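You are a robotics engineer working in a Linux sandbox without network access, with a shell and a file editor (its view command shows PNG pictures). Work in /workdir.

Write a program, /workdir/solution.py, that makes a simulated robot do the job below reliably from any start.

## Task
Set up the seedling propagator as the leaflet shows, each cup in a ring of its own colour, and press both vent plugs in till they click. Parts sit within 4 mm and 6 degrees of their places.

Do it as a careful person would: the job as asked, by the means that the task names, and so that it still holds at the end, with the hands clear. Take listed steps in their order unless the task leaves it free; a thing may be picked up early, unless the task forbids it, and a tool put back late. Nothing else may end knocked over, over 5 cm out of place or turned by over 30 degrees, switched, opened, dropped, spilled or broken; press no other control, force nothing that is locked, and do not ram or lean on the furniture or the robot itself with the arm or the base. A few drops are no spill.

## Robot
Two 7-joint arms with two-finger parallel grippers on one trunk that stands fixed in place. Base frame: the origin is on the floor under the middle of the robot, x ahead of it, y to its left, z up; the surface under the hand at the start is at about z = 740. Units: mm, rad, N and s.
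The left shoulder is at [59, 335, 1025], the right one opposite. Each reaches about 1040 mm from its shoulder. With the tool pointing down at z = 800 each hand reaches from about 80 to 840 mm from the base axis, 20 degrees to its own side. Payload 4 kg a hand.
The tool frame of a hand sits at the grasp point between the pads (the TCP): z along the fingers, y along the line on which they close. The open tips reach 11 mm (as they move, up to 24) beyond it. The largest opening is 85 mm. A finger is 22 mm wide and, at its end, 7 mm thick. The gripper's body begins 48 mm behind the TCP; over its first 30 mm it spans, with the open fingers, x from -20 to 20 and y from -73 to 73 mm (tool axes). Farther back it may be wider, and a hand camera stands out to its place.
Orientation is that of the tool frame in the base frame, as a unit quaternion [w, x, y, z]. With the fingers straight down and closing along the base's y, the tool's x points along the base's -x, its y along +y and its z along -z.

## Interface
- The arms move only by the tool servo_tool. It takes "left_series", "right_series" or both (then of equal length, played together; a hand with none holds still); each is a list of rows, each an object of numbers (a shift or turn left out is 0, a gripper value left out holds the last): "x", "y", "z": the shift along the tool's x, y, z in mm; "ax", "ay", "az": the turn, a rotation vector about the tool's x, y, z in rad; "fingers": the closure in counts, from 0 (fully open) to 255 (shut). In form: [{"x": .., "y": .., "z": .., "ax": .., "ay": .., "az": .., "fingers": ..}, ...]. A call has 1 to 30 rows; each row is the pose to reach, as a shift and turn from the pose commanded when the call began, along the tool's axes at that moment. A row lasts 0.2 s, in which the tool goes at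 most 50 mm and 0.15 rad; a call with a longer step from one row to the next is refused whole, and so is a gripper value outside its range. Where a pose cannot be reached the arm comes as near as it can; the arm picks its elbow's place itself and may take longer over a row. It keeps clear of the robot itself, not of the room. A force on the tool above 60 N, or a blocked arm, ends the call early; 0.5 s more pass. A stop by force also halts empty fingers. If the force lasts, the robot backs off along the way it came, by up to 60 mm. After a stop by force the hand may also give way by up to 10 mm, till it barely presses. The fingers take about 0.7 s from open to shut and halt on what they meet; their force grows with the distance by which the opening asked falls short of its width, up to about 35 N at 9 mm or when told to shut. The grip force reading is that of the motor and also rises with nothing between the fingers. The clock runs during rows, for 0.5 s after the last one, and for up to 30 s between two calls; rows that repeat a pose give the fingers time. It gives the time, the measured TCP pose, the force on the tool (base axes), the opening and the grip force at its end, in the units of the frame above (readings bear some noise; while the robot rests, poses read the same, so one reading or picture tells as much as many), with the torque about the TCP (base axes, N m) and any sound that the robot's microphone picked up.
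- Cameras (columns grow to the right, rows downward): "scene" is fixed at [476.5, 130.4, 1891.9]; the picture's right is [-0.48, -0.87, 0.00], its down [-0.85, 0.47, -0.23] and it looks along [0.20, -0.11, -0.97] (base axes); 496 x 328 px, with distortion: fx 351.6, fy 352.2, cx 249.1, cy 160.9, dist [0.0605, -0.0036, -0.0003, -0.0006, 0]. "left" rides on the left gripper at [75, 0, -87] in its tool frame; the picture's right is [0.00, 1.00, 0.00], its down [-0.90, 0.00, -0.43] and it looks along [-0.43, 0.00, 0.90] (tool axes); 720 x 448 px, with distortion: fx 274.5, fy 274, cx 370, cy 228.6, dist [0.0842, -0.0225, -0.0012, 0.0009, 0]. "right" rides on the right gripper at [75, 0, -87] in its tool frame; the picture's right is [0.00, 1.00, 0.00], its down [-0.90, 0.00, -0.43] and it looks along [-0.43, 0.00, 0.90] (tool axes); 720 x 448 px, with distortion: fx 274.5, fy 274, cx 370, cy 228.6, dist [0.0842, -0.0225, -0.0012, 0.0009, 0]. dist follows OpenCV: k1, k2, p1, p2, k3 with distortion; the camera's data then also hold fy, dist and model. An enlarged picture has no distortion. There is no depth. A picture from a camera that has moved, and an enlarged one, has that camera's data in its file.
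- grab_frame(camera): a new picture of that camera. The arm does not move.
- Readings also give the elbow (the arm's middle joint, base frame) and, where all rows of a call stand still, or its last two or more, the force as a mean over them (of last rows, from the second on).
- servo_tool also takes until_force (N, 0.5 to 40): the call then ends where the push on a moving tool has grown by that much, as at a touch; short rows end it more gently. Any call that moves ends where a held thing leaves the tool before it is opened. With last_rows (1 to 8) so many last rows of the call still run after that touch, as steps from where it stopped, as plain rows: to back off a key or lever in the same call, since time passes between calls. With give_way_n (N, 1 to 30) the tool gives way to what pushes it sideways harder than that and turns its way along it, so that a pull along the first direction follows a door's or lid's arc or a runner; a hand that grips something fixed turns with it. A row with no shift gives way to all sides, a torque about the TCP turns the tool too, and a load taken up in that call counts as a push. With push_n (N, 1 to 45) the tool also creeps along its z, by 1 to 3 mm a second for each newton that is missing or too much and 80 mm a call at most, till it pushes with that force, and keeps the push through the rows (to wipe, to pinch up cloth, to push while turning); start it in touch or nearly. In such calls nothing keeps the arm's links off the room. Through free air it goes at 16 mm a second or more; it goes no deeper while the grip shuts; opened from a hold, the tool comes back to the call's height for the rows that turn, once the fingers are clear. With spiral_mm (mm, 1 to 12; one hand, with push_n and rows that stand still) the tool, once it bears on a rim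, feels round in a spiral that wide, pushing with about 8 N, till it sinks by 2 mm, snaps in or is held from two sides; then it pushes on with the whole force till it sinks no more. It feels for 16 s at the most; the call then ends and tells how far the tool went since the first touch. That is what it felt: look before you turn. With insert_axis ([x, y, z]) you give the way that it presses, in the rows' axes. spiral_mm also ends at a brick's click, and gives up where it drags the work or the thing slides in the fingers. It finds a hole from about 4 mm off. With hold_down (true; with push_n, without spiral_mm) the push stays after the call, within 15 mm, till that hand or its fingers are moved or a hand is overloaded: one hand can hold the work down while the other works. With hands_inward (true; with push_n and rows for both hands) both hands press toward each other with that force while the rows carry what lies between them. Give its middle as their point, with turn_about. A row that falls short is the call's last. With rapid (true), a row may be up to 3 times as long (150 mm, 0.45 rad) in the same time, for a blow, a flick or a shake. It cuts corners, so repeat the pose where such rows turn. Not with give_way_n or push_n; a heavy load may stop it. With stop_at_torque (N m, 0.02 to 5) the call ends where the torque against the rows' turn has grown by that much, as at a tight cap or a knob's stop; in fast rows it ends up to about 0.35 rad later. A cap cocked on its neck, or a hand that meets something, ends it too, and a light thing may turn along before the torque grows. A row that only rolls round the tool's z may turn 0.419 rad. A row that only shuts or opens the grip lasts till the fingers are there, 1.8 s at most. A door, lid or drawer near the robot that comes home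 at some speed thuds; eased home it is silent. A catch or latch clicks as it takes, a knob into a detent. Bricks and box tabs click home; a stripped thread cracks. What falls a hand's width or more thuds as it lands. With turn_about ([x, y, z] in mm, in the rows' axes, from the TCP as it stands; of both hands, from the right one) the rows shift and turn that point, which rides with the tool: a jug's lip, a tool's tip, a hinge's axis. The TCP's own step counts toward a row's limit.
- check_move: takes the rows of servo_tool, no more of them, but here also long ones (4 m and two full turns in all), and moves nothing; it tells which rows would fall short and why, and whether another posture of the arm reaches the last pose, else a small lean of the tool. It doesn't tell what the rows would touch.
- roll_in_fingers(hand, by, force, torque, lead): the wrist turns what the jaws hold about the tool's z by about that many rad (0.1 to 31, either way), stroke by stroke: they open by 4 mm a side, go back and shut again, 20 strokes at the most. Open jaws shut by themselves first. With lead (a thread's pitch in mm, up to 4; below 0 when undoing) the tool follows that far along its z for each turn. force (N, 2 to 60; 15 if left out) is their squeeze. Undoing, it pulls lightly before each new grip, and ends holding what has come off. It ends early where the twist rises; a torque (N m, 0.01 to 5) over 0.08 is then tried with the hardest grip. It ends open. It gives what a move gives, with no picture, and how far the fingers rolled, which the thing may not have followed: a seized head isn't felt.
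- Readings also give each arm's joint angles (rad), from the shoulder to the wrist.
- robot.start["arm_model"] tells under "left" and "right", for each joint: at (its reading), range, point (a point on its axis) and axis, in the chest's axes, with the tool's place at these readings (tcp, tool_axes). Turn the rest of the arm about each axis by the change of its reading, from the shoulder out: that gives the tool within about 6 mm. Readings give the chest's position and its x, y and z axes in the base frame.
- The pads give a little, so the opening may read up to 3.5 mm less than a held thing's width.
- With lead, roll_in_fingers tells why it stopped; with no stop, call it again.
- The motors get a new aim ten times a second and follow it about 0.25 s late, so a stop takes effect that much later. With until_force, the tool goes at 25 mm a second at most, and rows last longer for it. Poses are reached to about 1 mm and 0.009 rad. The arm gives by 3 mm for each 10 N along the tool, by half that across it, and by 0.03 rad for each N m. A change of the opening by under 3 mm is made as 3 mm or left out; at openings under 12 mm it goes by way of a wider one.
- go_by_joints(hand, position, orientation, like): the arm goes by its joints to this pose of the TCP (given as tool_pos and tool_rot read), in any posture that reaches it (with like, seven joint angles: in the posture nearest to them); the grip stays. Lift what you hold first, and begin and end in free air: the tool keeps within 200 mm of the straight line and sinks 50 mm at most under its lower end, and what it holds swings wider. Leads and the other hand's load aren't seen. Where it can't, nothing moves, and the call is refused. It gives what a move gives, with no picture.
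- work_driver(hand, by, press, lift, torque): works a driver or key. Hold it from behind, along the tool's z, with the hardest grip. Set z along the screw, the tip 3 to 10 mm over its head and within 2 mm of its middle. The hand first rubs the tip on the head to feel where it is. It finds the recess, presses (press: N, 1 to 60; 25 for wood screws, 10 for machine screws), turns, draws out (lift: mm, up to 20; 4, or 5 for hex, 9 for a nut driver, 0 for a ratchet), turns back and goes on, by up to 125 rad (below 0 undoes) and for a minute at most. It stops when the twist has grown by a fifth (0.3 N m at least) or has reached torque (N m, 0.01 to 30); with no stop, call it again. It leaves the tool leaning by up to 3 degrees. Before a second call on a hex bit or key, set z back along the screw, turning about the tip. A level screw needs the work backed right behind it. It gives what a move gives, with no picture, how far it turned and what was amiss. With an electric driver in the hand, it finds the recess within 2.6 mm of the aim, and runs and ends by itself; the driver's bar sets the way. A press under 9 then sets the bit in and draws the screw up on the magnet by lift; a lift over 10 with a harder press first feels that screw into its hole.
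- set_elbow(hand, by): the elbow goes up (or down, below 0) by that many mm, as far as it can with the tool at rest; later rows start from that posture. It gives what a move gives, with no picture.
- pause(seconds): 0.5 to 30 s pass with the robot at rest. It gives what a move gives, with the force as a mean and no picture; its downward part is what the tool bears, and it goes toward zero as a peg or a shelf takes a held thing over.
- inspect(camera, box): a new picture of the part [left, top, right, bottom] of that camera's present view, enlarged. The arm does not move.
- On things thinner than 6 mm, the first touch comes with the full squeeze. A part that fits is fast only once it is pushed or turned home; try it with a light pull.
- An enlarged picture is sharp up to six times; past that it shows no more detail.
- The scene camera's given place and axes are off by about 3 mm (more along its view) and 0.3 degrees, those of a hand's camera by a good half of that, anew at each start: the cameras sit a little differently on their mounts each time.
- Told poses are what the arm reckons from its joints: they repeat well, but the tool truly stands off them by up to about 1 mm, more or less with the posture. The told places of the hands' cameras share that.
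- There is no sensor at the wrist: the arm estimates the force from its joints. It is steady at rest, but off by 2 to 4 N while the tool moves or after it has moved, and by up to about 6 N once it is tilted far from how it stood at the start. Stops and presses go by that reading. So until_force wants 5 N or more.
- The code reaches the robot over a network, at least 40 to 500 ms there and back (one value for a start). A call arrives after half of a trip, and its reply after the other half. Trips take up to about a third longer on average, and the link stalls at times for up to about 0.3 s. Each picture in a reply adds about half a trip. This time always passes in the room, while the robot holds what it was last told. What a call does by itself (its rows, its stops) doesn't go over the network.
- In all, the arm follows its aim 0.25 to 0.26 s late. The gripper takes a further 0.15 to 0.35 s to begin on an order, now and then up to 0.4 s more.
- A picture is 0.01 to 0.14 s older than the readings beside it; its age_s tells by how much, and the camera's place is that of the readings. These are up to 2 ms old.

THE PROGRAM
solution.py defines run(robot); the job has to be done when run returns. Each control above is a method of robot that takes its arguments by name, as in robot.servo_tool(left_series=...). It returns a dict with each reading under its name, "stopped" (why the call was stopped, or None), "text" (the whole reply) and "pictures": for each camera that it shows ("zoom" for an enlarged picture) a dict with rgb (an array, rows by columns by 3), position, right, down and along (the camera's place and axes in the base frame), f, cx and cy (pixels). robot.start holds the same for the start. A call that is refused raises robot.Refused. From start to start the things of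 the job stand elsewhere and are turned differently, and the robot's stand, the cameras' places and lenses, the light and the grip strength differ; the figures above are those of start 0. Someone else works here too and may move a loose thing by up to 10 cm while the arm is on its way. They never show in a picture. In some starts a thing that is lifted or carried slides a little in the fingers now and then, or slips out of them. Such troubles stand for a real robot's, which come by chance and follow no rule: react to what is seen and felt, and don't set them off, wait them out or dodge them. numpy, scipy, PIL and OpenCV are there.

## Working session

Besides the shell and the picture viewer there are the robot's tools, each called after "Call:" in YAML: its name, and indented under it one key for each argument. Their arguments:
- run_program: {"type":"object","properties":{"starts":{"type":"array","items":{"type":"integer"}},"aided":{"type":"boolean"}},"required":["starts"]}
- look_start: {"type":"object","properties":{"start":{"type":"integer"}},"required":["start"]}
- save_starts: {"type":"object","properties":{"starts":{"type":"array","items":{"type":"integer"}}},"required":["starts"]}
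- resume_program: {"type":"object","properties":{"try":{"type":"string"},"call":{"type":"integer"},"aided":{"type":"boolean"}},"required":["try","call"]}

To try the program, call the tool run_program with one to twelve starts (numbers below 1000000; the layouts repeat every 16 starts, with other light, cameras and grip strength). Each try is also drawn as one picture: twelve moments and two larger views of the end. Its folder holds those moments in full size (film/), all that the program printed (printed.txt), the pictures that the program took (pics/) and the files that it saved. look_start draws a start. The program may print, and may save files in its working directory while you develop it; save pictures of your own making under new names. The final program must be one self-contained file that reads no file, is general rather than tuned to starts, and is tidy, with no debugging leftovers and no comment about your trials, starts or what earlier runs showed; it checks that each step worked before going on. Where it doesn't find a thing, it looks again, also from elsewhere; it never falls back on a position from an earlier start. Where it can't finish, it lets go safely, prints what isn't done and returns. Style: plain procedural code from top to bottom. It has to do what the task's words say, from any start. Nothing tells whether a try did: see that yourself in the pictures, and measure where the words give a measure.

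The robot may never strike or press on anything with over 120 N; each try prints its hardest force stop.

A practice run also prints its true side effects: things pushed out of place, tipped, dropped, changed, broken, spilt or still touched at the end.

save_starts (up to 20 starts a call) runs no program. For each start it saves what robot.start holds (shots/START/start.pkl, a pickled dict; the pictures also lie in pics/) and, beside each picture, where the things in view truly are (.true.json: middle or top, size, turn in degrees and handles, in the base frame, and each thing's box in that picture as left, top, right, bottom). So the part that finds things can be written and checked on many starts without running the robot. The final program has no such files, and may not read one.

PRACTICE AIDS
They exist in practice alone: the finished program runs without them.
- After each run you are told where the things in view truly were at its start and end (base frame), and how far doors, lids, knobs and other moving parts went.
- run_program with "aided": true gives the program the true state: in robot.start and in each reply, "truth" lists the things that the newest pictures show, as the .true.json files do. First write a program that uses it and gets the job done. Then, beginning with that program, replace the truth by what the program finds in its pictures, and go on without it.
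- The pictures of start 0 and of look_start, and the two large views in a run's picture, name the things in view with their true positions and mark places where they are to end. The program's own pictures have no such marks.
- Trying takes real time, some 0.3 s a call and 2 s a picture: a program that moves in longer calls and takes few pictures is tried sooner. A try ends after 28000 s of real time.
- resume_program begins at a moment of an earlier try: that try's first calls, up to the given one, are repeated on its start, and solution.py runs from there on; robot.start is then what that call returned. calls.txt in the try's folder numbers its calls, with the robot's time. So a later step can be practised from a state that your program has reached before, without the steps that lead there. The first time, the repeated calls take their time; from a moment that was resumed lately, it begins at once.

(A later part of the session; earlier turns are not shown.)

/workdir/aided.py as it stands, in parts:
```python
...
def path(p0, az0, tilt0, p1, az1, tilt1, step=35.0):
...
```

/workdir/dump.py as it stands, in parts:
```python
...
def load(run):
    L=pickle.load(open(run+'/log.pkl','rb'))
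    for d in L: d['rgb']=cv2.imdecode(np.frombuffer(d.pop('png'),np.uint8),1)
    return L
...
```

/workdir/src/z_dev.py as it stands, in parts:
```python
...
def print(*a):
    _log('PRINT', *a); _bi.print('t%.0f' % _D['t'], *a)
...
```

```bash
cd /workdir; n=$(grep -n "^EXP" runs/025_start112/log.txt | head -1 | cut -d: -f1); sed -n "$((n-32)),$((n+12))p" runs/025_start112/log.txt | cut -c1-250; python3 src/st.py 022 024 025 | tail -8
```

```text
  #235 442 sight_base/travel/move l [705.6, -41.6, 884.5] F[-1.4, 0.5, -1.7] w85.2 el[350, 176, 1286] q[1.197, 0.75, -1.494]  
  #236 pic 51 sight_base/look
    fit base 0.70 [773.7 -42.  -90.2   0. ] err [ 0.7  3.  -0.2  0. ] tilt 0
    fit base 0.70 [773.7 -42.  -90.2   0. ] err [ 0.7  3.  -0.2  0. ] tilt 0
  #237 446 examine/examine/travel/move l [686.9, 283.1, 995.2] F[-1.5, -0.7, -1.5] w85.2 el[243, 421, 1392] q[0.942, 0.407, -0.763]  
  #238 pic 52 examine/examine/look
    fit dome 0.76 [764.6 275.6 -95.8   0. ] err [1.6 2.6 0.2 0. ] tilt 0
    fit dome 0.76 [764.6 275.6 -95.8   0. ] err [1.6 2.6 0.2 0. ] tilt 0
    EXAMINED True dome None [764.6 275.6 -95.8   0. ] 0.81
  #239 449 pick/move l [757.7, 275.6, 900.4] F[-0.6, -1.0, 0.4] w80.4 el[337, 397, 1334] q[1.126, 0.278, -0.93]  
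  #240 451 pick/feel_down/feel_down/move l [759.2, 276.6, 869.9] F[-1.3, 1.1, -0.3] w80.4 el[348, 369, 1328] q[1.199, 0.166, -1.066]  
    FELT10 short -0.3 miss [0.4 0.4] 
  #241 pic 53 pick/look
    fit dome 0.64 [764.  274.9 -95.8   0. ] err [1.  1.9 0.2 0. ] tilt 0
  #242 453 pick/fingers l [758.9, 276.6, 870.3] F[-0.8, 1.1, -0.3] w60.0 el[349, 371, 1328] q[1.197, 0.166, -1.061]  
  #243 454 pick/move l [759.6, 277.1, 894.5] F[-2.2, -0.7, -2.3] w60.0 el[339, 389, 1333] q[1.133, 0.258, -0.955]  
  #244 459 aim/hover/travel/move l [768.5, -42.7, 980.1] F[-1.4, -0.7, -1.6] w60.0 el[367, 190, 1276] q[1.023, 0.96, -1.094]  
  #245 pic 54 aim/look
    fit dome 0.62 [774.3 -40.1 -90.  109.8] err [ 1.3  2.9 -0.  -0.2] tilt 0
    fit base 0.57 [773.5 -41.4 -90.1   0. ] err [ 0.5  3.6 -0.1  0. ] tilt 0
    fit base 0.35 [707.7  46.3 -90.5   0. ] err [-65.3  91.3  -0.5   0. ] tilt 0
  #246 461 lower/move l [767.2, -44.4, 979.5] F[-0.3, 0.4, -1.3] w60.0 el[367, 190, 1277] q[1.023, 0.96, -1.1]  
  #247 463 lower/move l [767.2, -45.4, 919.8] F[-1.0, -0.6, -1.6] w60.0 el[378, 184, 1258] q[1.094, 0.864, -1.204]  
  #248 464 lower/settle/move l [768.1, -44.9, 920.5] F[-1.8, -1.2, -2.0] w60.0 el[378, 185, 1258] q[1.096, 0.853, -1.21]  
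  #249 465 lower/settle/move l [767.6, -45.2, 919.8] F[-2.4, -0.5, -1.7] w60.0 el[378, 184, 1258] q[1.096, 0.86, -1.218]  
SLID clear dome 466.6 tool frame [0.4 0.  0.9] world [ 0.9 -0.  -0.4] tilt 5 at [773.0, -46.0, 841.0]
  #250 467 lower/tuck_in/follow l [762.8, -43.1, 905.6] F[-2.0, -0.3, -0.8] w60.0 el[365, 181, 1272] q[1.218, 0.698, -1.456]  
SLID clear dome 468.6 tool frame [ 0.  -1.2 -2.5] world [-1.6  1.2  2. ] tilt 1 at [769.0, -41.0, 828.0]
  #251 469 lower/tuck_in/follow l [765.4, -42.6, 891.3] F[-2.8, 1.2, -2.6] w60.0 el[381, 180, 1252] q[1.121, 0.803, -1.274]  
  #252 470 tuck_in/feel_down/feel_down/move l [767.4, -45.2, 889.4] F[-2.8, 0.0, -0.9] w60.0 el[382, 177, 1249] q[1.122, 0.798, -1.278]  
    FELT4 short 2.1 miss [-0.4 -0.1] dome true off [ 3. -3.] yaw 0 z 18 tilt 1
  #253 471 lower/move l [768.0, -45.2, 918.3] F[-0.9, -0.5, -1.6] w60.0 el[377, 182, 1259] q[1.08, 0.853, -1.208]  
EXP dome off (0, 0) ok True short 1 pre [-1.  0.] z 18.0 tilt 1 kick 157.0 n 6 maxz 796.0 base [770. -42. -90.   0.]
  #254 472 lower/settle/move l [767.5, -42.7, 920.3] F[-1.7, -0.7, -2.6] w60.0 el[375, 183, 1260] q[1.079, 0.852, -1.206]  
  #255 473 lower/settle/move l [767.8, -41.4, 920.4] F[-1.1, -0.8, -2.3] w60.0 el[376, 185, 1261] q[1.079, 0.848, -1.208]  
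  #256 474 lower/settle/move l [768.2, -42.4, 920.1] F[-0.9, -0.4, -0.9] w60.0 el[375, 183, 1260] q[1.087, 0.846, -1.216]  
  #257 476 lower/tuck_in/follow l [763.8, -39.2, 912.0] F[-0.4, -0.9, 6.5] w60.0 el[368, 190, 1275] q[1.206, 0.698, -1.431]  
  #258 477 lower/move l [762.5, -39.3, 912.9] F[-1.9, 0.3, -3.2] w60.0 el[366, 179, 1270] q[1.203, 0.763, -1.382]  
EXP dome off (3, 0) ok False short 24 pre [3. 1.] z 35.0 tilt 3 kick 171.0 n 6 maxz 793.0 base [777. -37. -92.   0.]
  #259 478 lower/settle/move l [768.2, -37.4, 920.9] F[-2.5, -0.4, -2.8] w60.0 el[382, 200, 1263] q[1.136, 0.831, -1.201]  
  #260 479 lower/settle/move l [768.7, -37.0, 921.0] F[-1.7, -1.3, -2.4] w60.0 el[382, 198, 1262] q[1.131, 0.841, -1.197]  
  #261 481 lower/tuck_in/follow l [765.2, -35.1, 909.7] F[-0.7, -1.0, 4.1] w60.0 el[373, 199, 1273] q[1.239, 0.693, -1.403]  
SLID clear dome 483.5 tool frame [-2.5  1.3 -1.8] world [-3.1 -1.2 -0.3] tilt 5 at [766.0, -35.0, 832.0]
  #262 484 lower/tuck_in/follow l [766.1, -34.9, 895.2] F[-1.3, -0.3, 1.9] w60.0 el[382, 194, 1260] q[1.18, 0.761, -1.292] stopped in row 7 (left hand): the force on the tool changed by as much as was asked; the commanded pose now li 
  #263 485 tuck_in/feel_down/feel_down/move l [767.1, -35.1, 895.3] F[-0.3, -0.2, 0.6] w60.0 el[383, 194, 1259] q[1.169, 0.763, -1.279] stopped in row 3 (left hand): the force on the tool changed by as much as was asked; the commanded pose now li 
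('leg', 'socket') 94 mean [ 0.1 -0.2  0. ] sd [0.8 0.8 0. ] max [2.2 2.4 0. ]
('deck', 'base') 25 mean [ 1.4  0.  -0.1] sd [2.4 2.4 0.3] max [6.2 5.6 0.7]
('deck', 'sighted') 25 mean [ 0.2  0.2 -0. ] sd [1.4 1.  0.3] max [4.1 2.5 0.9]
('cup', 'deck') 112 mean [-0.1 -0.  -0.1] sd [0.7 0.5 0.3] max [2.1 1.4 0.7]
('dome', 'base') 18 mean [-0.3  0.1 -0.1] sd [1.  0.7 0.3] max [2.4 1.8 0.8]
('dome', 'sighted') 18 mean [-0.6  0.1 -0.1] sd [1.2 0.8 0.2] max [2.7 2.8 0.6]
('plug', 'dome') 24 mean [-0.3 -0.  -0.1] sd [0.9 0.5 0.3] max [4.1 1.2 0.6]
('plug', 'vent') 24 mean [-0. -0.  0.] sd [0.9 0.5 0. ] max [3.2 1.1 0. ]
```

```bash
cd /workdir; for s in 111 117; do n=$(grep -n "^EXP" runs/025_start$s/log.txt | head -1 | cut -d: -f1); sed -n "$((n-8)),$((n+11))p" runs/025_start$s/log.txt | cut -c1-250; echo; done; cat src/x_kick.py
```

```text
  #272 547 lower/move l [765.2, -44.8, 919.7] F[2.0, -0.2, -2.1] w60.1 el[303, 86, 1266] q[0.138, 0.637, -0.745]  
SLID clear dome 548.8 tool frame [ 0.2 -0.4 -0. ] world [0.2 0.4 0.2] tilt 5 at [771.0, -46.0, 841.0]
  #273 549 lower/tuck_in/follow l [760.6, -42.9, 904.9] F[1.3, -0.7, -1.6] w60.1 el[289, 78, 1272] q[0.152, 0.419, -0.82]  
SLID clear dome 551.1 tool frame [0.3 0.6 0.6] world [ 0.6 -0.6 -0.3] tilt 0 at [769.0, -43.0, 826.0]
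  #274 551 lower/tuck_in/follow l [762.1, -42.4, 890.8] F[0.6, -0.4, -1.7] w60.1 el[303, 79, 1257] q[0.141, 0.555, -0.778]  
  #275 552 tuck_in/feel_down/feel_down/move l [765.6, -45.5, 888.4] F[-0.2, 0.2, -0.4] w60.1 el[307, 77, 1253] q[0.14, 0.574, -0.778]  
    FELT4 short 1.4 miss [ 0.3 -0.4] dome true off [1. 0.] yaw 0 z 18 tilt 0
  #276 554 lower/move l [765.6, -45.6, 919.4] F[1.1, -0.3, -3.2] w60.1 el[302, 86, 1266] q[0.134, 0.625, -0.75]  
EXP dome off (0, 0) ok True short 0 pre [0. 1.] z 18.0 tilt 0 kick 1.0 n 6 maxz 791.0 base [771. -45. -90.   0.]
  #277 555 lower/settle/move l [768.3, -44.9, 920.1] F[0.8, -1.0, -2.0] w60.1 el[305, 85, 1264] q[0.138, 0.644, -0.747]  
SLID clear dome 556.9 tool frame [ 0.2 -0.6 -0.9] world [-0.5  0.6  0.8] tilt 5 at [774.0, -45.0, 841.0]
  #278 557 lower/tuck_in/follow l [763.2, -42.2, 904.6] F[1.1, -1.0, -2.1] w60.1 el[289, 78, 1271] q[0.152, 0.421, -0.82]  
SLID clear dome 559.2 tool frame [ 2.3 -1.   1.2] world [2.5 1.  0.7] tilt 4 at [776.0, -41.0, 835.0]
  #279 559 lower/tuck_in/follow l [765.3, -41.9, 898.4] F[1.8, -0.6, -1.9] w60.1 el[299, 77, 1261] q[0.15, 0.529, -0.799] stopped in row 7 (left hand): the force on the tool changed by as much as was asked; the commanded pose now li 
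  #280 561 tuck_in/feel_down/feel_down/move l [767.8, -43.8, 893.9] F[0.8, -1.0, -1.7] w60.1 el[305, 79, 1256] q[0.145, 0.541, -0.78] stopped in row 4 (left hand): the force on the tool changed by as much as was asked; the commanded pose now li 
    FELT4 short 6.9 miss [-0.5  1.3] dome true off [-1.  0.] yaw 0 z 19 tilt 4
  #281 562 lower/move l [766.5, -44.3, 920.8] F[2.0, -1.2, -3.2] w60.1 el[300, 83, 1267] q[0.15, 0.616, -0.761]  
EXP dome off (3, 0) ok True short 6 pre [4. 0.] z 19.0 tilt 4 kick 131.0 n 6 maxz 791.0 base [778. -46. -89.   0.]
  #282 564 lower/settle/move l [768.9, -44.9, 919.7] F[0.8, -1.2, -2.5] w60.1 el[304, 84, 1263] q[0.136, 0.646, -0.764]  
SLID clear dome 565.4 tool frame [0.6 0.3 0.6] world [ 0.9 -0.3  0. ] tilt 7 at [778.0, -44.0, 842.0]

  #270 528 lower/settle/move l [769.4, -43.2, 918.9] F[0.2, -0.6, -2.2] w60.0 el[320, 108, 1268] q[0.387, 0.667, -0.89]  
SLID clear dome 530.5 tool frame [0.7 0.2 0.3] world [ 0.7 -0.2  0.3] tilt 5 at [772.0, -45.0, 842.0]
  #271 530 lower/tuck_in/follow l [763.3, -40.4, 906.1] F[0.4, 1.0, -2.0] w60.0 el[305, 100, 1278] q[0.421, 0.456, -1.014]  
SLID clear dome 532.8 tool frame [-0.1  0.2 -0.2] world [-0.2 -0.2  0.1] tilt 1 at [771.0, -43.0, 827.0]
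  #272 533 lower/tuck_in/follow l [766.5, -40.9, 891.6] F[-1.0, 0.3, -2.7] w60.0 el[322, 103, 1264] q[0.396, 0.578, -0.937]  
  #273 534 tuck_in/feel_down/feel_down/move l [769.9, -42.8, 888.1] F[0.1, 1.4, -2.1] w60.0 el[325, 101, 1258] q[0.394, 0.597, -0.929]  
    FELT4 short 0.6 miss [0.6 0.4] dome true off [1. 0.] yaw 0 z 18 tilt 0
  #274 536 lower/move l [770.6, -43.3, 920.3] F[-0.4, 0.5, -3.7] w60.0 el[323, 109, 1268] q[0.38, 0.682, -0.88]  
EXP dome off (0, 0) ok True short -0 pre [0. 0.] z 18.0 tilt 0 kick 0.0 n 6 maxz 791.0 base [773. -44. -90.   0.]
  #275 537 lower/settle/move l [771.9, -43.4, 920.1] F[0.6, 0.2, -4.1] w60.0 el[322, 110, 1268] q[0.38, 0.67, -0.883]  
SLID clear dome 538.6 tool frame [ 0.5 -0.2 -0.6] world [-0.   0.2  0.7] tilt 5 at [776.0, -44.0, 841.0]
  #276 539 lower/tuck_in/follow l [767.2, -40.6, 904.8] F[-0.4, -0.1, -2.7] w60.0 el[308, 101, 1276] q[0.466, 0.464, -1.044]  
SLID clear dome 540.7 tool frame [ 0.6 -0.6  0.1] world [0.6 0.6 0.3] tilt 2 at [777.0, -42.0, 832.0]
  #277 541 lower/tuck_in/follow l [770.8, -40.8, 895.9] F[-3.2, 0.3, 1.0] w60.3 el[323, 107, 1266] q[0.44, 0.557, -0.974]  
SLID clear dome 542.1 tool frame [2.5 0.9 0.7] world [ 2.4 -0.9  1.1] tilt 4 at [779.0, -44.0, 830.0]
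  #278 542 tuck_in/feel_down/feel_down/move l [771.2, -42.7, 892.9] F[-1.9, 0.8, -1.9] w60.0 el[326, 107, 1262] q[0.435, 0.586, -0.953] stopped in row 3 (left hand): the force on the tool changed by as much as was asked; the commanded pose now li 
    FELT4 short 5.4 miss [-1.1  0.5] dome true off [ 5. -2.] yaw 0 z 18 tilt 4
  #279 544 lower/move l [771.3, -42.8, 921.3] F[0.1, -0.3, -3.0] w60.0 el[321, 112, 1271] q[0.429, 0.653, -0.918]  
EXP dome off (3, 0) ok True short 4 pre [3. 0.] z 18.0 tilt 4 kick 48.0 n 6 maxz 806.0 base [774. -42. -89.   0.]
  #280 545 lower/settle/move l [768.1, -41.4, 920.3] F[0.6, -0.6, -2.4] w60.0 el[320, 111, 1272] q[0.424, 0.665, -0.932]  


def _cups():
    b = [t for t in _D['truth'] if t['name'] == 'cup deck']
    if not b: return {}
    return {(t['name'][:1], t['centre'][0] > b[0]['centre'][0]): (t['yaw'], t['centre'][2]) for t in _D['truth'] if 'seedling' in t['name']}
def _note(tag, before):
    now = _cups(); d = [abs(wrap(now[k][0] - before[k][0])) for k in now if k in before]
    b = _true('base', the('base')['pose'])
    _log('EXP', tag, 'kick', max(d, default=-1), 'n', len(d), 'maxz', max([v[1] for v in now.values()], default=0), 'base', b and b[0])
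_lower = lower
def lower(hand, station, kind):
    if kind == 'dome':
        move(hand, shifted(station, stance(hand)[2] - station[2])); move(hand, shifted(station, 18))
        b0 = _true('base', the('base')['pose'])[0]; st = station
        offs = [(0, 0), (3, 0), (0, 2), (-3, 0), (0, 0), (2, 0), (0, 3), (-2, 0), (0, -3), (0, -2)]
        for i in range(40):
            b = _true('base', the('base')['pose'])[0]
            if apart(b, b0) > 1.5 or abs(wrap(b[2] - b0[2], 180)) > 0.5: st = station + np.r_[b[:2] - b0[:2], 0, wrap(b[2] - b0[2], 180), 0]
            off = offs[i % 10]; step = (4, 1.5)[i // 10 % 2]; before = _cups(); spot = st + np.r_[off, 0, 0, 0]
            settle(hand, shifted(spot, 16)); check_load()
            short = _feel_down(hand, shifted(spot, -1), step, 5); t = _true('dome', load_pose())
            f = S['now'][hand + '_ft_force']; lp = load_pose()[:2] - slot_pose('dome', 0)[:2]
            move(hand, shifted(stance(hand), spot[2] + 16 - stance(hand)[2]), step=10)
            _note('dome off %s step %s short %.0f true %s own %s' % (off, step, short, t[0][:2] - b[:2], lp), before)
        station = st
    if kind == 'plug':
        move(hand, shifted(station, stance(hand)[2] - station[2])); move(hand, shifted(station, 12))
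        grip = S['load']['grip']; load = S['load']
        for i in range(12):
            end = (3, 0.5, -1)[i % 3]; off = circle(1.0, 4)[i % 4] * (i > 5); before = _cups()
            settle(hand, shifted(station + np.r_[off, 0, 0, 0], 12)); short = _feel_down(hand, shifted(station + np.r_[off, 0, 0, 0], end), 4, 5)
            t0 = _true('plug', load_pose()); fingers(hand, 34); S['now'] = S['robot'].pause(seconds=0.5); t1 = _true('plug', load_pose())
            _note('plug end %s off %s short %.1f moved %s z %s tilt %s' % (end, off, short, t1[0][:2] - t0[0][:2], t1[0][3], t1[1]), before)
            if apart(t0[0], t1[0]) > 5: raise _Stop('plug gone')
            move(hand, station); fingers(hand, 0); move(hand, shifted(station, 12), step=10)
    _lower(hand, station, kind)
_press = press
def press(hand, like, pose):
    before = _cups(); _press(hand, like, pose); _note('press first q%s' % S['now'][hand + '_joint angles'][5], before)
    heard = S['heard']
    if 'snap' in heard:
        for i in range(5):
            top = grip_station(pose, *like[3:], dict(width=0, low=16, behind=0)); before = _cups()
            move(hand, shifted(top, 6)); _feel_down(hand, shifted(top, -8), 3, 5)
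            line = arm(hand, top) * (1, 1, 0); way = up(-1) - 0.33 * line / np.linalg.norm(line); way = tool(hand)[1].T @ way / np.linalg.norm(way)
            st = servo(hand, [dict(z=0.0)] * 10, push_n=30, insert_axis=way.tolist()); q = S['now'][hand + '_joint angles'][5]
            servo(hand, [dict(zip('xyz', (-back * way).tolist())) for back in (10, 20, 20)]); _note('press again q%s %s' % (q, (st or '')[-70:-40]), before)
        move(hand, shifted(stance(hand), 35))
```

```bash
cd /workdir; grep -l "^EXP dome" runs/*/log.txt; for f in $(grep -l "^EXP dome off.*step" runs/*/log.txt); do echo $f; grep "^EXP dome" $f | cut -c10-150; done | head -100
```

```text
runs/022_start63/log.txt
runs/022_start64/log.txt
runs/022_start65/log.txt
runs/022_start66/log.txt
runs/022_start68/log.txt
runs/022_start73/log.txt
runs/022_start75/log.txt
runs/025_start111/log.txt
runs/025_start112/log.txt
runs/025_start117/log.txt
runs/025_start121/log.txt
runs/025_start124/log.txt
runs/022_start63/log.txt
off (0, 0) step 4 short 1 true [-1.  1.] own [-0.3  0. ] kick 0.0 n 6 maxz 791.0 base [772. -45. -90.   0.]
off (3, 0) step 4 short 11 true [5. 2.] own [5.2 0.5] kick 0.0 n 6 maxz 791.0 base [772. -45. -90.   0.]
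off (0, 2) step 4 short 12 true [0. 4.] own [-1.   3.2] kick 0.0 n 6 maxz 791.0 base [772. -45. -90.   0.]
off (-3, 0) step 4 short 13 true [-2.  1.] own [-3.7 -0.7] kick 0.0 n 6 maxz 791.0 base [772. -45. -90.   0.]
off (0, 0) step 4 short 1 true [0. 2.] own [-0.5  0.5] kick 0.0 n 6 maxz 791.0 base [772. -45. -90.   0.]
off (2, 0) step 4 short 12 true [3. 1.] own [2.  0.1] kick 0.0 n 6 maxz 791.0 base [773. -45. -90.   0.]
off (0, 3) step 4 short 12 true [-1.  5.] own [-0.6  4.1] kick 0.0 n 6 maxz 791.0 base [773. -45. -90.   0.]
off (-2, 0) step 4 short 12 true [-3.  1.] own [-3.1 -0.3] kick 0.0 n 6 maxz 791.0 base [773. -45. -90.   0.]
off (0, -3) step 4 short 12 true [-1. -2.] own [ 0.3 -2.8] kick 0.0 n 6 maxz 791.0 base [773. -45. -90.   0.]
off (0, -2) step 4 short 11 true [ 0. -2.] own [ 0.3 -4.1] kick 0.0 n 6 maxz 791.0 base [773. -45. -90.   0.]
off (0, 0) step 1.5 short 1 true [-1.  1.] own [-0.7  0.2] kick 1.0 n 6 maxz 791.0 base [772. -45. -90.   0.]
off (3, 0) step 1.5 short 12 true [4. 0.] own [ 3.5 -0.9] kick 0.0 n 6 maxz 791.0 base [772. -45. -90.   0.]
off (0, 2) step 1.5 short 11 true [0. 4.] own [-0.4  3.1] kick 0.0 n 6 maxz 791.0 base [772. -45. -90.   0.]
off (-3, 0) step 1.5 short 12 true [-3.  1.] own [-4.3 -0.3] kick 0.0 n 6 maxz 791.0 base [772. -45. -90.   0.]
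off (0, 0) step 1.5 short 1 true [1. 1.] own [ 0.6 -0.4] kick 0.0 n 6 maxz 791.0 base [772. -45. -90.   0.]
off (2, 0) step 1.5 short 12 true [3. 1.] own [ 3.  -0.6] kick 0.0 n 6 maxz 791.0 base [772. -45. -90.   0.]
off (0, 3) step 1.5 short 12 true [0. 5.] own [-0.6  4.8] kick 0.0 n 6 maxz 791.0 base [772. -45. -90.   0.]
off (-2, 0) step 1.5 short 1 true [-1.  1.] own [-1.9 -0.3] kick 0.0 n 6 maxz 791.0 base [772. -45. -90.   0.]
off (0, -3) step 1.5 short 11 true [ 1. -3.] own [ 0.2 -5.5] kick 0.0 n 6 maxz 791.0 base [772. -45. -90.   0.]
off (0, -2) step 1.5 short 1 true [ 1. -1.] own [-0.  -2.4] kick 0.0 n 6 maxz 791.0 base [772. -45. -90.   0.]
off (0, 0) step 4 short 1 true [1. 1.] own [ 0.  -0.7] kick 0.0 n 6 maxz 791.0 base [772. -45. -90.   0.]
off (3, 0) step 4 short 13 true [3. 2.] own [2.3 0.8] kick 0.0 n 6 maxz 791.0 base [772. -45. -90.   0.]
off (0, 2) step 4 short 13 true [0. 4.] own [-0.5  2.6] kick 0.0 n 6 maxz 791.0 base [772. -45. -90.   0.]
off (-3, 0) step 4 short 12 true [-3.  1.] own [-3.8 -0.4] kick 0.0 n 6 maxz 791.0 base [772. -45. -90.   0.]
off (0, 0) step 4 short 1 true [0. 1.] own [-0.4  0. ] kick 0.0 n 6 maxz 791.0 base [772. -45. -90.   0.]
off (2, 0) step 4 short 1 true [2. 1.] own [ 2.2 -0.2] kick 0.0 n 6 maxz 791.0 base [772. -45. -90.   0.]
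off (0, 3) step 4 short 12 true [0. 5.] own [0.  3.9] kick 0.0 n 6 maxz 791.0 base [772. -45. -90.   0.]
off (-2, 0) step 4 short 11 true [-2.  2.] own [-2.3  0.6] kick 1.0 n 6 maxz 791.0 base [772. -45. -90.   0.]
off (0, -3) step 4 short 1 true [ 0. -2.] own [-0.1 -3. ] kick 0.0 n 6 maxz 791.0 base [772. -45. -90.   0.]
off (0, -2) step 4 short 1 true [ 0. -1.] own [-0.3 -2.4] kick 0.0 n 6 maxz 791.0 base [772. -45. -90.   0.]
off (0, 0) step 1.5 short 1 true [0. 2.] own [0.1 0.3] kick 0.0 n 6 maxz 791.0 base [772. -45. -90.   0.]
off (3, 0) step 1.5 short 12 true [4. 1.] own [ 4.3 -0.2] kick 1.0 n 6 maxz 791.0 base [772. -45. -90.   0.]
off (0, 2) step 1.5 short 11 true [-1.  4.] own [-0.8  4.3] kick 0.0 n 6 maxz 791.0 base [772. -45. -90.   0.]
off (-3, 0) step 1.5 short 12 true [-3.  1.] own [-4.  -0.4] kick 0.0 n 6 maxz 791.0 base [772. -45. -90.   0.]
off (0, 0) step 1.5 short 1 true [0. 1.] own [-0.6 -0.2] kick 0.0 n 6 maxz 791.0 base [772. -45. -90.   0.]
off (2, 0) step 1.5 short 1 true [2. 1.] own [ 1.9 -0.2] kick 1.0 n 6 maxz 791.0 base [772. -45. -90.   0.]
off (0, 3) step 1.5 short 12 true [0. 5.] own [-0.1  5.2] kick 0.0 n 6 maxz 791.0 base [772. -45. -90.   0.]
off (-2, 0) step 1.5 short 12 true [-3.  2.] own [-3.5  0.1] kick 0.0 n 6 maxz 791.0 base [772. -45. -90.   0.]
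off (0, -3) step 1.5 short 12 true [ 0. -3.] own [-0.2 -5.1] kick 0.0 n 6 maxz 791.0 base [772. -45. -90.   0.]
off (0, -2) step 1.5 short 1 true [ 0. -1.] own [ 0.  -2.7] kick 1.0 n 6 maxz 791.0 base [772. -45. -90.   0.]
runs/022_start64/log.txt
off (0, 0) step 4 short 13 true [-2.  0.] own [-1.6 -0.1] kick 0.0 n 6 maxz 791.0 base [772. -45. -90.   0.]
off (3, 0) step 4 short 11 true [4. 0.] own [ 5.4 -0.2] kick 0.0 n 6 maxz 791.0 base [772. -45. -90.   0.]
off (0, 2) step 4 short 12 true [-2.  3.] own [-0.7  3.8] kick 0.0 n 6 maxz 791.0 base [772. -45. -90.   0.]
off (-3, 0) step 4 short 13 true [-4. -1.] own [-3.5 -0.9] kick 0.0 n 6 maxz 791.0 base [772. -45. -90.   0.]
off (0, 0) step 4 short 2 true [-1. -1.] own [ 0.7 -0.7] kick 0.0 n 6 maxz 791.0 base [772. -45. -90.   0.]
off (2, 0) step 4 short 1 true [ 1. -1.] own [ 2.3 -0.9] kick 0.0 n 6 maxz 791.0 base [772. -45. -90.   0.]
off (0, 3) step 4 short 12 true [-2.  4.] own [-0.2  4. ] kick 1.0 n 6 maxz 791.0 base [772. -45. -90.   0.]
off (-2, 0) step 4 short 12 true [-3.  1.] own [-2.4  0.5] kick 0.0 n 6 maxz 791.0 base [772. -45. -90.   0.]
off (0, -3) step 4 short 11 true [-1. -4.] own [ 1.4 -5. ] kick 0.0 n 6 maxz 791.0 base [772. -45. -90.   0.]
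off (0, -2) step 4 short 1 true [-1. -2.] own [ 0.9 -2.6] kick 1.0 n 6 maxz 791.0 base [772. -46. -90.   0.]
off (0, 0) step 1.5 short 1 true [-1.  0.] own [ 0.9 -0.9] kick 1.0 n 6 maxz 791.0 base [771. -45. -90.   0.]
off (3, 0) step 1.5 short 11 true [ 4. -1.] own [ 5.2 -0.9] kick 0.0 n 6 maxz 791.0 base [771. -45. -90.   0.]
off (0, 2) step 1.5 short 12 true [0. 3.] own [1.  3.5] kick 0.0 n 6 maxz 791.0 base [771. -45. -90.   0.]
off (-3, 0) step 1.5 short 12 true [-4.  0.] own [-4.2 -0.4] kick 0.0 n 6 maxz 791.0 base [771. -45. -90.   0.]
off (0, 0) step 1.5 short 1 true [1. 0.] own [ 1.6 -0.4] kick 0.0 n 6 maxz 791.0 base [771. -45. -90.   0.]
off (2, 0) step 1.5 short 1 true [2. 0.] own [ 3.3 -0.7] kick 0.0 n 6 maxz 791.0 base [771. -45. -90.   0.]
off (0, 3) step 1.5 short 11 true [0. 4.] own [1.3 4.3] kick 0.0 n 6 maxz 791.0 base [771. -45. -90.   0.]
off (-2, 0) step 1.5 short 12 true [-3.  0.] own [-2.6 -0.3] kick 0.0 n 6 maxz 791.0 base [771. -45. -90.   0.]
off (0, -3) step 1.5 short 11 true [ 0. -4.] own [ 1.4 -5. ] kick 0.0 n 6 maxz 791.0 base [771. -45. -90.   0.]
off (0, -2) step 1.5 short 1 true [ 1. -2.] own [ 1.5 -1.8] kick 0.0 n 6 maxz 791.0 base [771. -45. -90.   0.]
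off (0, 0) step 4 short 1 true [0. 0.] own [ 1.  -0.3] kick 0.0 n 6 maxz 791.0 base [771. -45. -90.   0.]
off (3, 0) step 4 short 12 true [4. 0.] own [ 5.9 -0.7] kick 0.0 n 6 maxz 791.0 base [771. -45. -90.   0.]
off (0, 2) step 4 short 1 true [1. 2.] own [1.5 1.6] kick 1.0 n 6 maxz 791.0 base [771. -44. -90.   0.]
off (-3, 0) step 4 short 12 true [-3. -1.] own [-2.4 -0.9] kick 0.0 n 6 maxz 791.0 base [771. -44. -90.   0.]
off (0, 0) step 4 short 1 true [ 0. -1.] own [ 1.3 -0.3] kick 0.0 n 6 maxz 791.0 base [771. -44. -90.   0.]
off (2, 0) step 4 short 2 true [ 2. -2.] own [ 3.1 -1.1] kick 0.0 n 6 maxz 791.0 base [771. -44. -90.   0.]
off (0, 3) step 4 short 12 true [0. 3.] own [1.4 4.4] kick 0.0 n 6 maxz 791.0 base [771. -44. -90.   0.]
off (-2, 0) step 4 short 12 true [-3. -1.] own [-1.8 -0.4] kick 0.0 n 6 maxz 791.0 base [771. -44. -90.   0.]
off (0, -3) step 4 short 11 true [ 0. -5.] own [ 0.5 -5.5] kick 0.0 n 6 maxz 791.0 base [771. -44. -90.   0.]
off (0, -2) step 4 short 12 true [ 0. -4.] own [ 0.9 -4.1] kick 0.0 n 6 maxz 791.0 base [771. -44. -90.   0.]
off (0, 0) step 1.5 short 1 true [ 0. -2.] own [ 0.3 -1.4] kick 0.0 n 6 maxz 791.0 base [771. -44. -90.   0.]
off (3, 0) step 1.5 short 12 true [ 3. -1.] own [ 4.9 -0.2] kick 0.0 n 6 maxz 791.0 base [771. -44. -90.   0.]
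off (0, 2) step 1.5 short 1 true [1. 1.] own [2.5 1.6] kick 0.0 n 6 maxz 791.0 base [771. -44. -90.   0.]
off (-3, 0) step 1.5 short 12 true [-5. -1.] own [-4.5 -0.1] kick 0.0 n 6 maxz 791.0 base [771. -44. -90.   0.]
off (0, 0) step 1.5 short 1 true [ 0. -2.] own [ 1.7 -0.9] kick 0.0 n 6 maxz 791.0 base [771. -44. -90.   0.]
off (2, 0) step 1.5 short 1 true [ 2. -1.] own [ 3.8 -0.3] kick 0.0 n 6 maxz 791.0 base [771. -44. -90.   0.]
off (0, 3) step 1.5 short 12 true [0. 3.] own [1.1 4.2] kick 0.0 n 6 maxz 791.0 base [771. -44. -90.   0.]
off (-2, 0) step 1.5 short 12 true [-3. -1.] own [-2.6 -0.5] kick 0.0 n 6 maxz 791.0 base [771. -44. -90.   0.]
off (0, -3) step 1.5 short 11 true [ 0. -5.] own [ 1.1 -5.6] kick 0.0 n 6 maxz 791.0 base [771. -44. -90.   0.]
off (0, -2) step 1.5 short 13 true [ 0. -5.] own [ 1.  -3.5] kick 0.0 n 6 maxz 791.0 base [771. -44. -90.   0.]
runs/022_start65/log.txt
off (0, 0) step 4 short 15 true [-1.  1.] own [ 0.5 -0.3] kick 106.0 n 6 maxz 806.0 base [781. -42. -91.   0.]
off (3, 0) step 4 short 15 true [ 3. -1.] own [11.3  1.2] kick 3.0 n 6 maxz 806.0 base [787. -45. -89.   0.]
off (0, 2) step 4 short 15 true [0. 3.] own [15.3  2. ] kick 2.0 n 6 maxz 806.0 base [791. -47. -88.   0.]
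off (-3, 0) step 4 short 15 true [-3.  1.] own [15.8 -2.8] kick 2.0 n 6 maxz 805.0 base [793. -48. -87.   0.]
off (0, 0) step 4 short 15 true [0. 2.] own [20.6 -2.6] kick 2.0 n 6 maxz 805.0 base [798. -50. -86.   0.]
off (2, 0) step 4 short 16 true [2. 0.] own [28.1 -6.3] kick 1.0 n 6 maxz 805.0 base [798. -50. -86.   0.]
off (0, 3) step 4 short 16 true [0. 4.] own [23.7 -2.1] kick 0.0 n 6 maxz 805.0 base [798. -50. -86.   0.]
off (-2, 0) step 4 short 13 true [-1.  0.] own [23.3 -6.4] kick 0.0 n 6 maxz 805.0 base [798. -50. -86.   0.]
off (0, -3) step 4 short 15 true [ 1. -3.] own [24.1 -9.5] kick 1.0 n 6 maxz 805.0 base [798. -50. -86.   0.]
off (0, -2) step 4 short 14 true [ 1. -2.] own [24.3 -8. ] kick 1.0 n 6 maxz 805.0 base [798. -50. -86.   0.]
off (0, 0) step 1.5 short 14 true [1. 0.] own [24.8 -6.9] kick 0.0 n 6 maxz 805.0 base [798. -50. -86.   0.]
off (3, 0) step 1.5 short 9 true [4. 1.] own [28.3 -4.3] kick 1.0 n 6 maxz 805.0 base [797. -50. -86.   0.]
off (0, 2) step 1.5 short 16 true [0. 3.] own [22.5 -2.3] kick 0.0 n 6 maxz 805.0 base [797. -50. -86.   0.]
off (-3, 0) step 1.5 short 13 true [-1.  0.] own [21.5 -6.3] kick 1.0 n 6 maxz 805.0 base [797. -50. -86.   0.]
off (0, 0) step 1.5 short 9 true [1. 2.] own [22.4 -4.6] kick 1.0 n 6 maxz 805.0 base [797. -48. -87.   0.]
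off (2, 0) step 1.5 short 7 true [3. 1.] own [25.1 -3.9] kick 0.0 n 6 maxz 805.0 base [797. -48. -87.   0.]
off (0, 3) step 1.5 short 15 true [0. 5.] own [20.8  1.3] kick 1.0 n 6 maxz 805.0 base [797. -47. -87.   0.]
```

```bash
cd /workdir; for f in runs/023_start63/log.txt; do echo $f; grep "^EXP dome" $f | cut -c10-150; done | head -50; for f in runs/01[4-9]*/log.txt runs/02[0-4]*/log.txt; do x=$(grep -a "FELT4.*dome true" $f | head -3 | sed 's/.*FELT4 short/s/; s/miss.*dome true//' | tr '\n' '|'); [ -n "$x" ] && echo ${f:5:13} $x; done
```

```text
runs/023_start63/log.txt
014_start22/l s 1.1 off [1. 0.] yaw 0 z 18 tilt 0|
014_start29/l s 0.4 off [1. 1.] yaw 0 z 18 tilt 0|
015_start32/l s 0.7 off [0. 0.] yaw 0 z 18 tilt 0|
015_start33/l s 0.8 off [ 0. -1.] yaw 0 z 18 tilt 0|
015_start34/l s 3.0 off [ 1. -1.] yaw 0 z 18 tilt 0|
015_start35/l s 0.9 off [ 1. -1.] yaw 0 z 18 tilt 0|
015_start36/l s 0.8 off [1. 0.] yaw -1 z 18 tilt 0|
015_start37/l s 1.5 off [0. 0.] yaw 0 z 18 tilt 0|
015_start39/l s 11.9 off [2. 1.] yaw 0 z 28 tilt 1|s 1.4 off [0. 1.] yaw 1 z 18 tilt 0|
016_start41/l s 1.4 off [2. 0.] yaw 0 z 18 tilt 0|
016_start43/l s 12.4 off [-1. 3.] yaw 1 z 29 tilt 0|s 13.2 off [-3. 3.] yaw 0 z 30 tilt 0|s 13.1 off [2. 4.] yaw 1 z 30 tilt 0|
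016_start44/l s 12.2 off [3. 0.] yaw 1 z 28 tilt 1|s 1.1 off [ 0. -1.] yaw 0 z 18 tilt 0|
016_start45/l s 1.8 off [ 2. -1.] yaw 0 z 18 tilt 0|
016_start46/l s 1.4 off [-1. -1.] yaw 0 z 18 tilt 0|
016_start47/l s 12.3 off [1. 1.] yaw 0 z 28 tilt 1|s 0.6 off [-1. 1.] yaw 0 z 18 tilt 0|
016_start48/l s 11.7 off [2. 0.] yaw 0 z 27 tilt 1|s 1.4 off [-1. 1.] yaw 0 z 18 tilt 0|
016_start49/l s 1.2 off [0. 0.] yaw 0 z 18 tilt 0|
016_start50/l s 0.8 off [0. 1.] yaw 1 z 18 tilt 0|
022_start63/l s 0.7 off [0. 2.] yaw 0 z 18 tilt 0|
022_start64/l s 0.7 off [ 0. -1.] yaw 0 z 18 tilt 0|
022_start65/l s 12.3 off [-1. 2.] yaw 0 z 23 tilt 2|s 3.9 off [-2. 1.] yaw 0 z 18 tilt 0|
022_start66/l s 14.1 off [-3. 1.] yaw 0 z 22 tilt 3|s 11.9 off [-5. 0.] yaw 0 z 21 tilt 3|s 14.2 off [-1. 1.] yaw 0 z 23 tilt 3|
022_start68/l s 11.2 off [3. 0.] yaw 0 z 28 tilt 1|s 0.4 off [-1. 0.] yaw 0 z 18 tilt 0|
022_start73/l s 10.4 off [-1. 0.] yaw 0 z 26 tilt 1|s 11.1 off [-3. 0.] yaw 0 z 27 tilt 1|s 1.8 off [ 2. -1.] yaw 0 z 18 tilt 1|
022_start75/l s 17.1 off [-4. 0.] yaw 0 z 18 tilt 4|s 17.1 off [-7. 0.] yaw 0 z 18 tilt 4|s 16.7 off [-3. 1.] yaw 0 z 18 tilt 4|
024_start83/l s 0.8 off [1. 0.] yaw 0 z 18 tilt 0|
024_start85/l s 1.6 off [-114. 395.] yaw 0 z 0 tilt 0|s 1.7 off [1. 0.] yaw 0 z 18 tilt 0|
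024_start87/l s 0.8 off [-111. 371.] yaw 59 z 0 tilt 0|s 18.6 off [ 2. -3.] yaw 0 z 30 tilt 0|s 17.8 off [-1. -5.] yaw 0 z 29 tilt 0|
024_start92/l s 11.4 off [ 3. -1.] yaw -1 z 27 tilt 1|s 1.5 off [1. 0.] yaw -1 z 18 tilt 0|
024_start93/l s 1.2 off [-138. 341.] yaw 0 z 0 tilt 0|s 1.2 off [ 2. -1.] yaw 0 z 18 tilt 0|
024_start96/l s 1.0 off [ 1. -2.] yaw 0 z 18 tilt 0|
```

```bash
cd /workdir; python3 - <<'E'
import re,glob
for f in sorted(glob.glob('runs/022*/log.txt')):
    L=[re.match(r'EXP dome off (\(.*?\)) step (\S+) short (\S+) true \[(.*?)\].*kick (\S+) n (\d+) maxz (\S+)',l) for l in open(f) if l.startswith('EXP dome')]
    if not L: continue
    out=''
    for m in L:
        out+=('K' if float(m[5])>10 else 'c' if float(m[3])>6 else '.')
    hand=[l.split()[3] for l in open(f) if 'lower/' in l][-1:]
    plan=[l[:110].strip() for l in open(f) if l.startswith('PLAN dome')][-1]
    print(f[5:-8],out,plan[-60:], [l.split('effort')[1].strip() for l in open(f) if l.startswith('PLAN dome')][-1])
E
n=$(grep -n "^EXP" runs/022_start65/log.txt | head -1 | cut -d: -f1); sed -n "$((n-8)),$((n))p" runs/022_start65/log.txt | cut -c1-250;  for s in 66 75 73; do n=$(grep -n "^EXP dome" runs/022_start$s/log.txt | awk '{ for(i=1;i<=NF;i++) if ($i=="kick" && $(i+1)>10) {print; exit} }' | cut -d: -f1); [ -n "$n" ] && sed -n "$((n-6)),$((n))p" runs/022_start$s/log.txt | cut -c1-250; done
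```

```text
022_start63 .ccc.ccccc.ccc.cc.c..ccc..cc...ccc..ccc. 1 -89.8  18. ] effort 1.8 left [ 0. 40.] [ 0.2 40. ] 60 0.0s 1.8 left [ 0. 40.] [ 0.2 40. ] 60 0.0s
022_start64 cccc..ccc..ccc..ccc..c.c..cccc.c.c..cccc 3.3 -90.   18. ] effort 1.8 left [-6. 40.] [-0. 40.] 60 0.0s 1.8 left [-6. 40.] [-0. 40.] 60 0.0s
022_start65 Kcccccccccccccccccccc.c.c.c.ccccccccc... 7 -90.2  18. ] effort 2.0 left [-9. 40.] [-0.2 40. ] 60 0.0s 2.0 left [-9. 40.] [-0.2 40. ] 60 0.0s
022_start66 .ccc.ccccKKcc..c.cccc..cc.cccc..cccccccc 2 -90.1  18. ] effort 1.4 left [ 0. 35.] [-0.1 35. ] 60 0.0s 1.4 left [ 0. 35.] [-0.1 35. ] 60 0.0s
022_start68 .c...cc.cc.cc..cc.cccccc.cc.cc.cc.ccc.cc 3.7 -90.   18. ] effort 5.6 left [21. 50.] [ 0. 50.] 60 0.0s 5.6 left [21. 50.] [ 0. 50.] 60 0.0s
022_start73 .ccc.cc..c.ccc.ccc...cccc.cccc...cc.cccc   8.3 -89.7  18. ] effort 2.2 left [-15.  40.] [ 0.3 40. ] 6 2.2 left [-15.  40.] [ 0.3 40. ] 60 0.0s
022_start75 c.ccc.cccccccKKccccccccccccccccccccccccc -94.3 -90.1  18. ] effort 3.6 left [-24.  45.] [-0.1 45. ] 6 3.6 left [-24.  45.] [-0.1 45. ] 60 0.0s
    fit base 0.56 [772.  -43.3 -90.3   0. ] err [ 0.   0.7 -0.3  0. ] tilt 0
    fit base 0.36 [705.   39.7 -90.7   0. ] err [-67.   83.7  -0.7   0. ] tilt 0
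  #251 585 lower/move l [766.4, -45.6, 979.2] F[-0.3, 2.0, -2.9] w60.0 el[287, 82, 1278] q[-0.056, 0.761, -0.599]  
  #252 587 lower/move l [765.6, -44.6, 907.3] F[0.3, -0.1, -0.3] w60.0 el[293, 66, 1254] q[-0.058, 0.592, -0.639]  
  #253 588 lower/settle/move l [766.1, -45.7, 906.4] F[0.1, 0.9, 2.6] w60.0 el[294, 66, 1255] q[-0.059, 0.583, -0.635]  
  #254 590 lower/settle/move l [766.1, -45.0, 904.6] F[0.7, 1.8, 3.0] w60.0 el[294, 67, 1254] q[-0.061, 0.59, -0.634]  
  #255 591 lower/feel_down/move l [766.2, -44.5, 903.3] F[1.8, 1.2, 1.2] w60.0 el[294, 66, 1254] q[-0.059, 0.578, -0.637] stopped in row 3 (left hand): the force on the tool changed by as much as was asked; the commanded pose now li 
  #256 592 lower/move l [766.1, -44.7, 905.2] F[2.1, 1.3, -0.1] w60.0 el[295, 65, 1251] q[-0.054, 0.611, -0.637]  
EXP dome off (0, 0) step 4 short 15 true [-1.  1.] own [ 0.5 -0.3] kick 106.0 n 6 maxz 806.0 base [781. -42. -91.   0.]
  #264 470 lower/move l [768.1, 1.6, 904.6] F[0.2, 0.6, -3.7] w60.0 el[357, 172, 1278] q[0.627, 0.737, -0.92]  
EXP dome off (0, -3) step 4 short 11 true [ 0. -4.] own [ 0.7 -5.3] kick 0.0 n 6 maxz 791.0 base [773.   4. -90.   0.]
  #265 471 lower/settle/move l [768.9, 2.7, 905.3] F[0.2, 0.1, -2.5] w60.0 el[358, 175, 1279] q[0.62, 0.728, -0.916]  
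SLID clear dome 472.7 tool frame [ 2.1  0.8 -1.9] world [ 0.6 -0.8  2.8] tilt 2 at [774.0, 0.0, 835.0]
  #266 473 lower/feel_down/move l [769.0, 1.6, 897.5] F[1.1, 0.7, -1.3] w60.0 el[358, 175, 1277] q[0.621, 0.684, -0.93] stopped in row 5 (left hand): the force on the tool changed by as much as was asked; the commanded pose now li 
  #267 474 lower/move l [768.3, 1.7, 904.3] F[0.9, 0.9, -3.0] w60.0 el[356, 171, 1278] q[0.623, 0.735, -0.913]  
EXP dome off (0, -2) step 4 short 10 true [ 1. -4.] own [ 0.7 -5.2] kick 156.0 n 5 maxz 807.0 base [767.   0. -92.   0.]
  #284 533 lower/feel_down/move l [760.8, -93.7, 903.3] F[-1.5, -2.1, -1.1] w60.1 el[280, 36, 1230] q[0.089, 0.588, -0.85] stopped in row 6 (left hand): the force on the tool changed by as much as was asked; the commanded pose now li 
  #285 534 lower/move l [760.8, -93.4, 904.8] F[-0.6, -2.0, -1.9] w60.1 el[279, 38, 1234] q[0.086, 0.574, -0.85]  
EXP dome off (0, 2) step 1.5 short 15 true [-5.  2.] own [-2.6  0.6] kick 1.0 n 6 maxz 791.0 base [772. -96. -90.   0.]
  #286 535 lower/settle/move l [759.5, -96.1, 906.0] F[-1.0, -2.2, 0.8] w60.1 el[277, 37, 1235] q[0.086, 0.569, -0.857]  
  #287 537 lower/feel_down/move l [760.1, -94.3, 902.4] F[-1.7, -2.1, 0.5] w60.1 el[278, 36, 1230] q[0.089, 0.586, -0.853] stopped in row 7 (left hand): the force on the tool changed by as much as was asked; the commanded pose now li 
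  #288 538 lower/move l [759.9, -95.9, 905.8] F[-0.6, -2.3, -0.1] w60.1 el[277, 38, 1236] q[0.086, 0.559, -0.857]  
EXP dome off (-3, 0) step 1.5 short 14 true [-7.  1.] own [-3.   0.2] kick 30.0 n 6 maxz 791.0 base [772. -96. -90.   0.]
```

```bash
cd /workdir; cat src/m.py; cat dump.py | head -30; python3 - <<'E'
import sys; sys.path.insert(0,'/workdir')
from dump import load
import cv2, numpy as np
L=load('/workdir/runs/025_start112')
a=L[54]['rgb']; cv2.imwrite('pics/a.png',cv2.resize(a[:,:,::-1],None,fx=2,fy=2,interpolation=cv2.INTER_CUBIC))
E
```

```text
import sys; sys.path.insert(0,'/workdir')
from dump import *; import glob
ims=[];lab=[]
for a in sys.argv[1:]:
    r,ii=a.split(':'); L=load(glob.glob('/workdir/runs/'+r.replace('_','_start'))[0])
    for i in ii.split(','): ims.append(L[int(i)]['rgb']); lab.append('%s %s %s'%(r,i,L[int(i)]['tag']))
n=len(ims); cols=2 if n<=6 else 3 if n<=12 else 4
montage(ims,lab,cols,'/workdir/pics/m0.png',{2:1,3:0.7,4:0.5}[cols])
import pickle,sys,cv2,numpy as np
def load(run):
    L=pickle.load(open(run+'/log.pkl','rb'))
    for d in L: d['rgb']=cv2.imdecode(np.frombuffer(d.pop('png'),np.uint8),1)
    return L
def montage(ims,labels,cols,out,scale=1.0):
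    ims=[cv2.resize(i,None,fx=scale,fy=scale,interpolation=cv2.INTER_AREA) if scale!=1 else i for i in ims]
    H=max(i.shape[0] for i in ims); W=max(i.shape[1] for i in ims)
    rows=(len(ims)+cols-1)//cols
    m=np.zeros((rows*H,cols*W,3),np.uint8)
    for k,i in enumerate(ims):
        r,c=divmod(k,cols); m[r*H:r*H+i.shape[0],c*W:c*W+i.shape[1]]=i[...,::-1]
        cv2.putText(m,labels[k],(c*W+3,r*H+14),0,0.5,(255,0,255),1)
    cv2.imwrite(out,m)
if __name__=='__main__':
    import glob
    L=load(glob.glob('runs/'+sys.argv[1]+'*')[0])
    if len(sys.argv)==2: print([(i,d['tag']) for i,d in enumerate(L)])
    else:
        idx=[]
        for a in sys.argv[2:]:
            if ':' in a: x,y=a.split(':'); idx+=list(range(len(L)))[int(x or 0):int(y) if y else None]
            else: idx.append(int(a))
        n=len(idx); cols=2 if n<=4 else 3 if n<=12 else 4
        montage([L[i]['rgb'] for i in idx],['%d %s'%(i,L[i]['tag']) for i in idx],cols,'pics/m0.png',{2:1,3:0.7,4:0.5}[cols])
```

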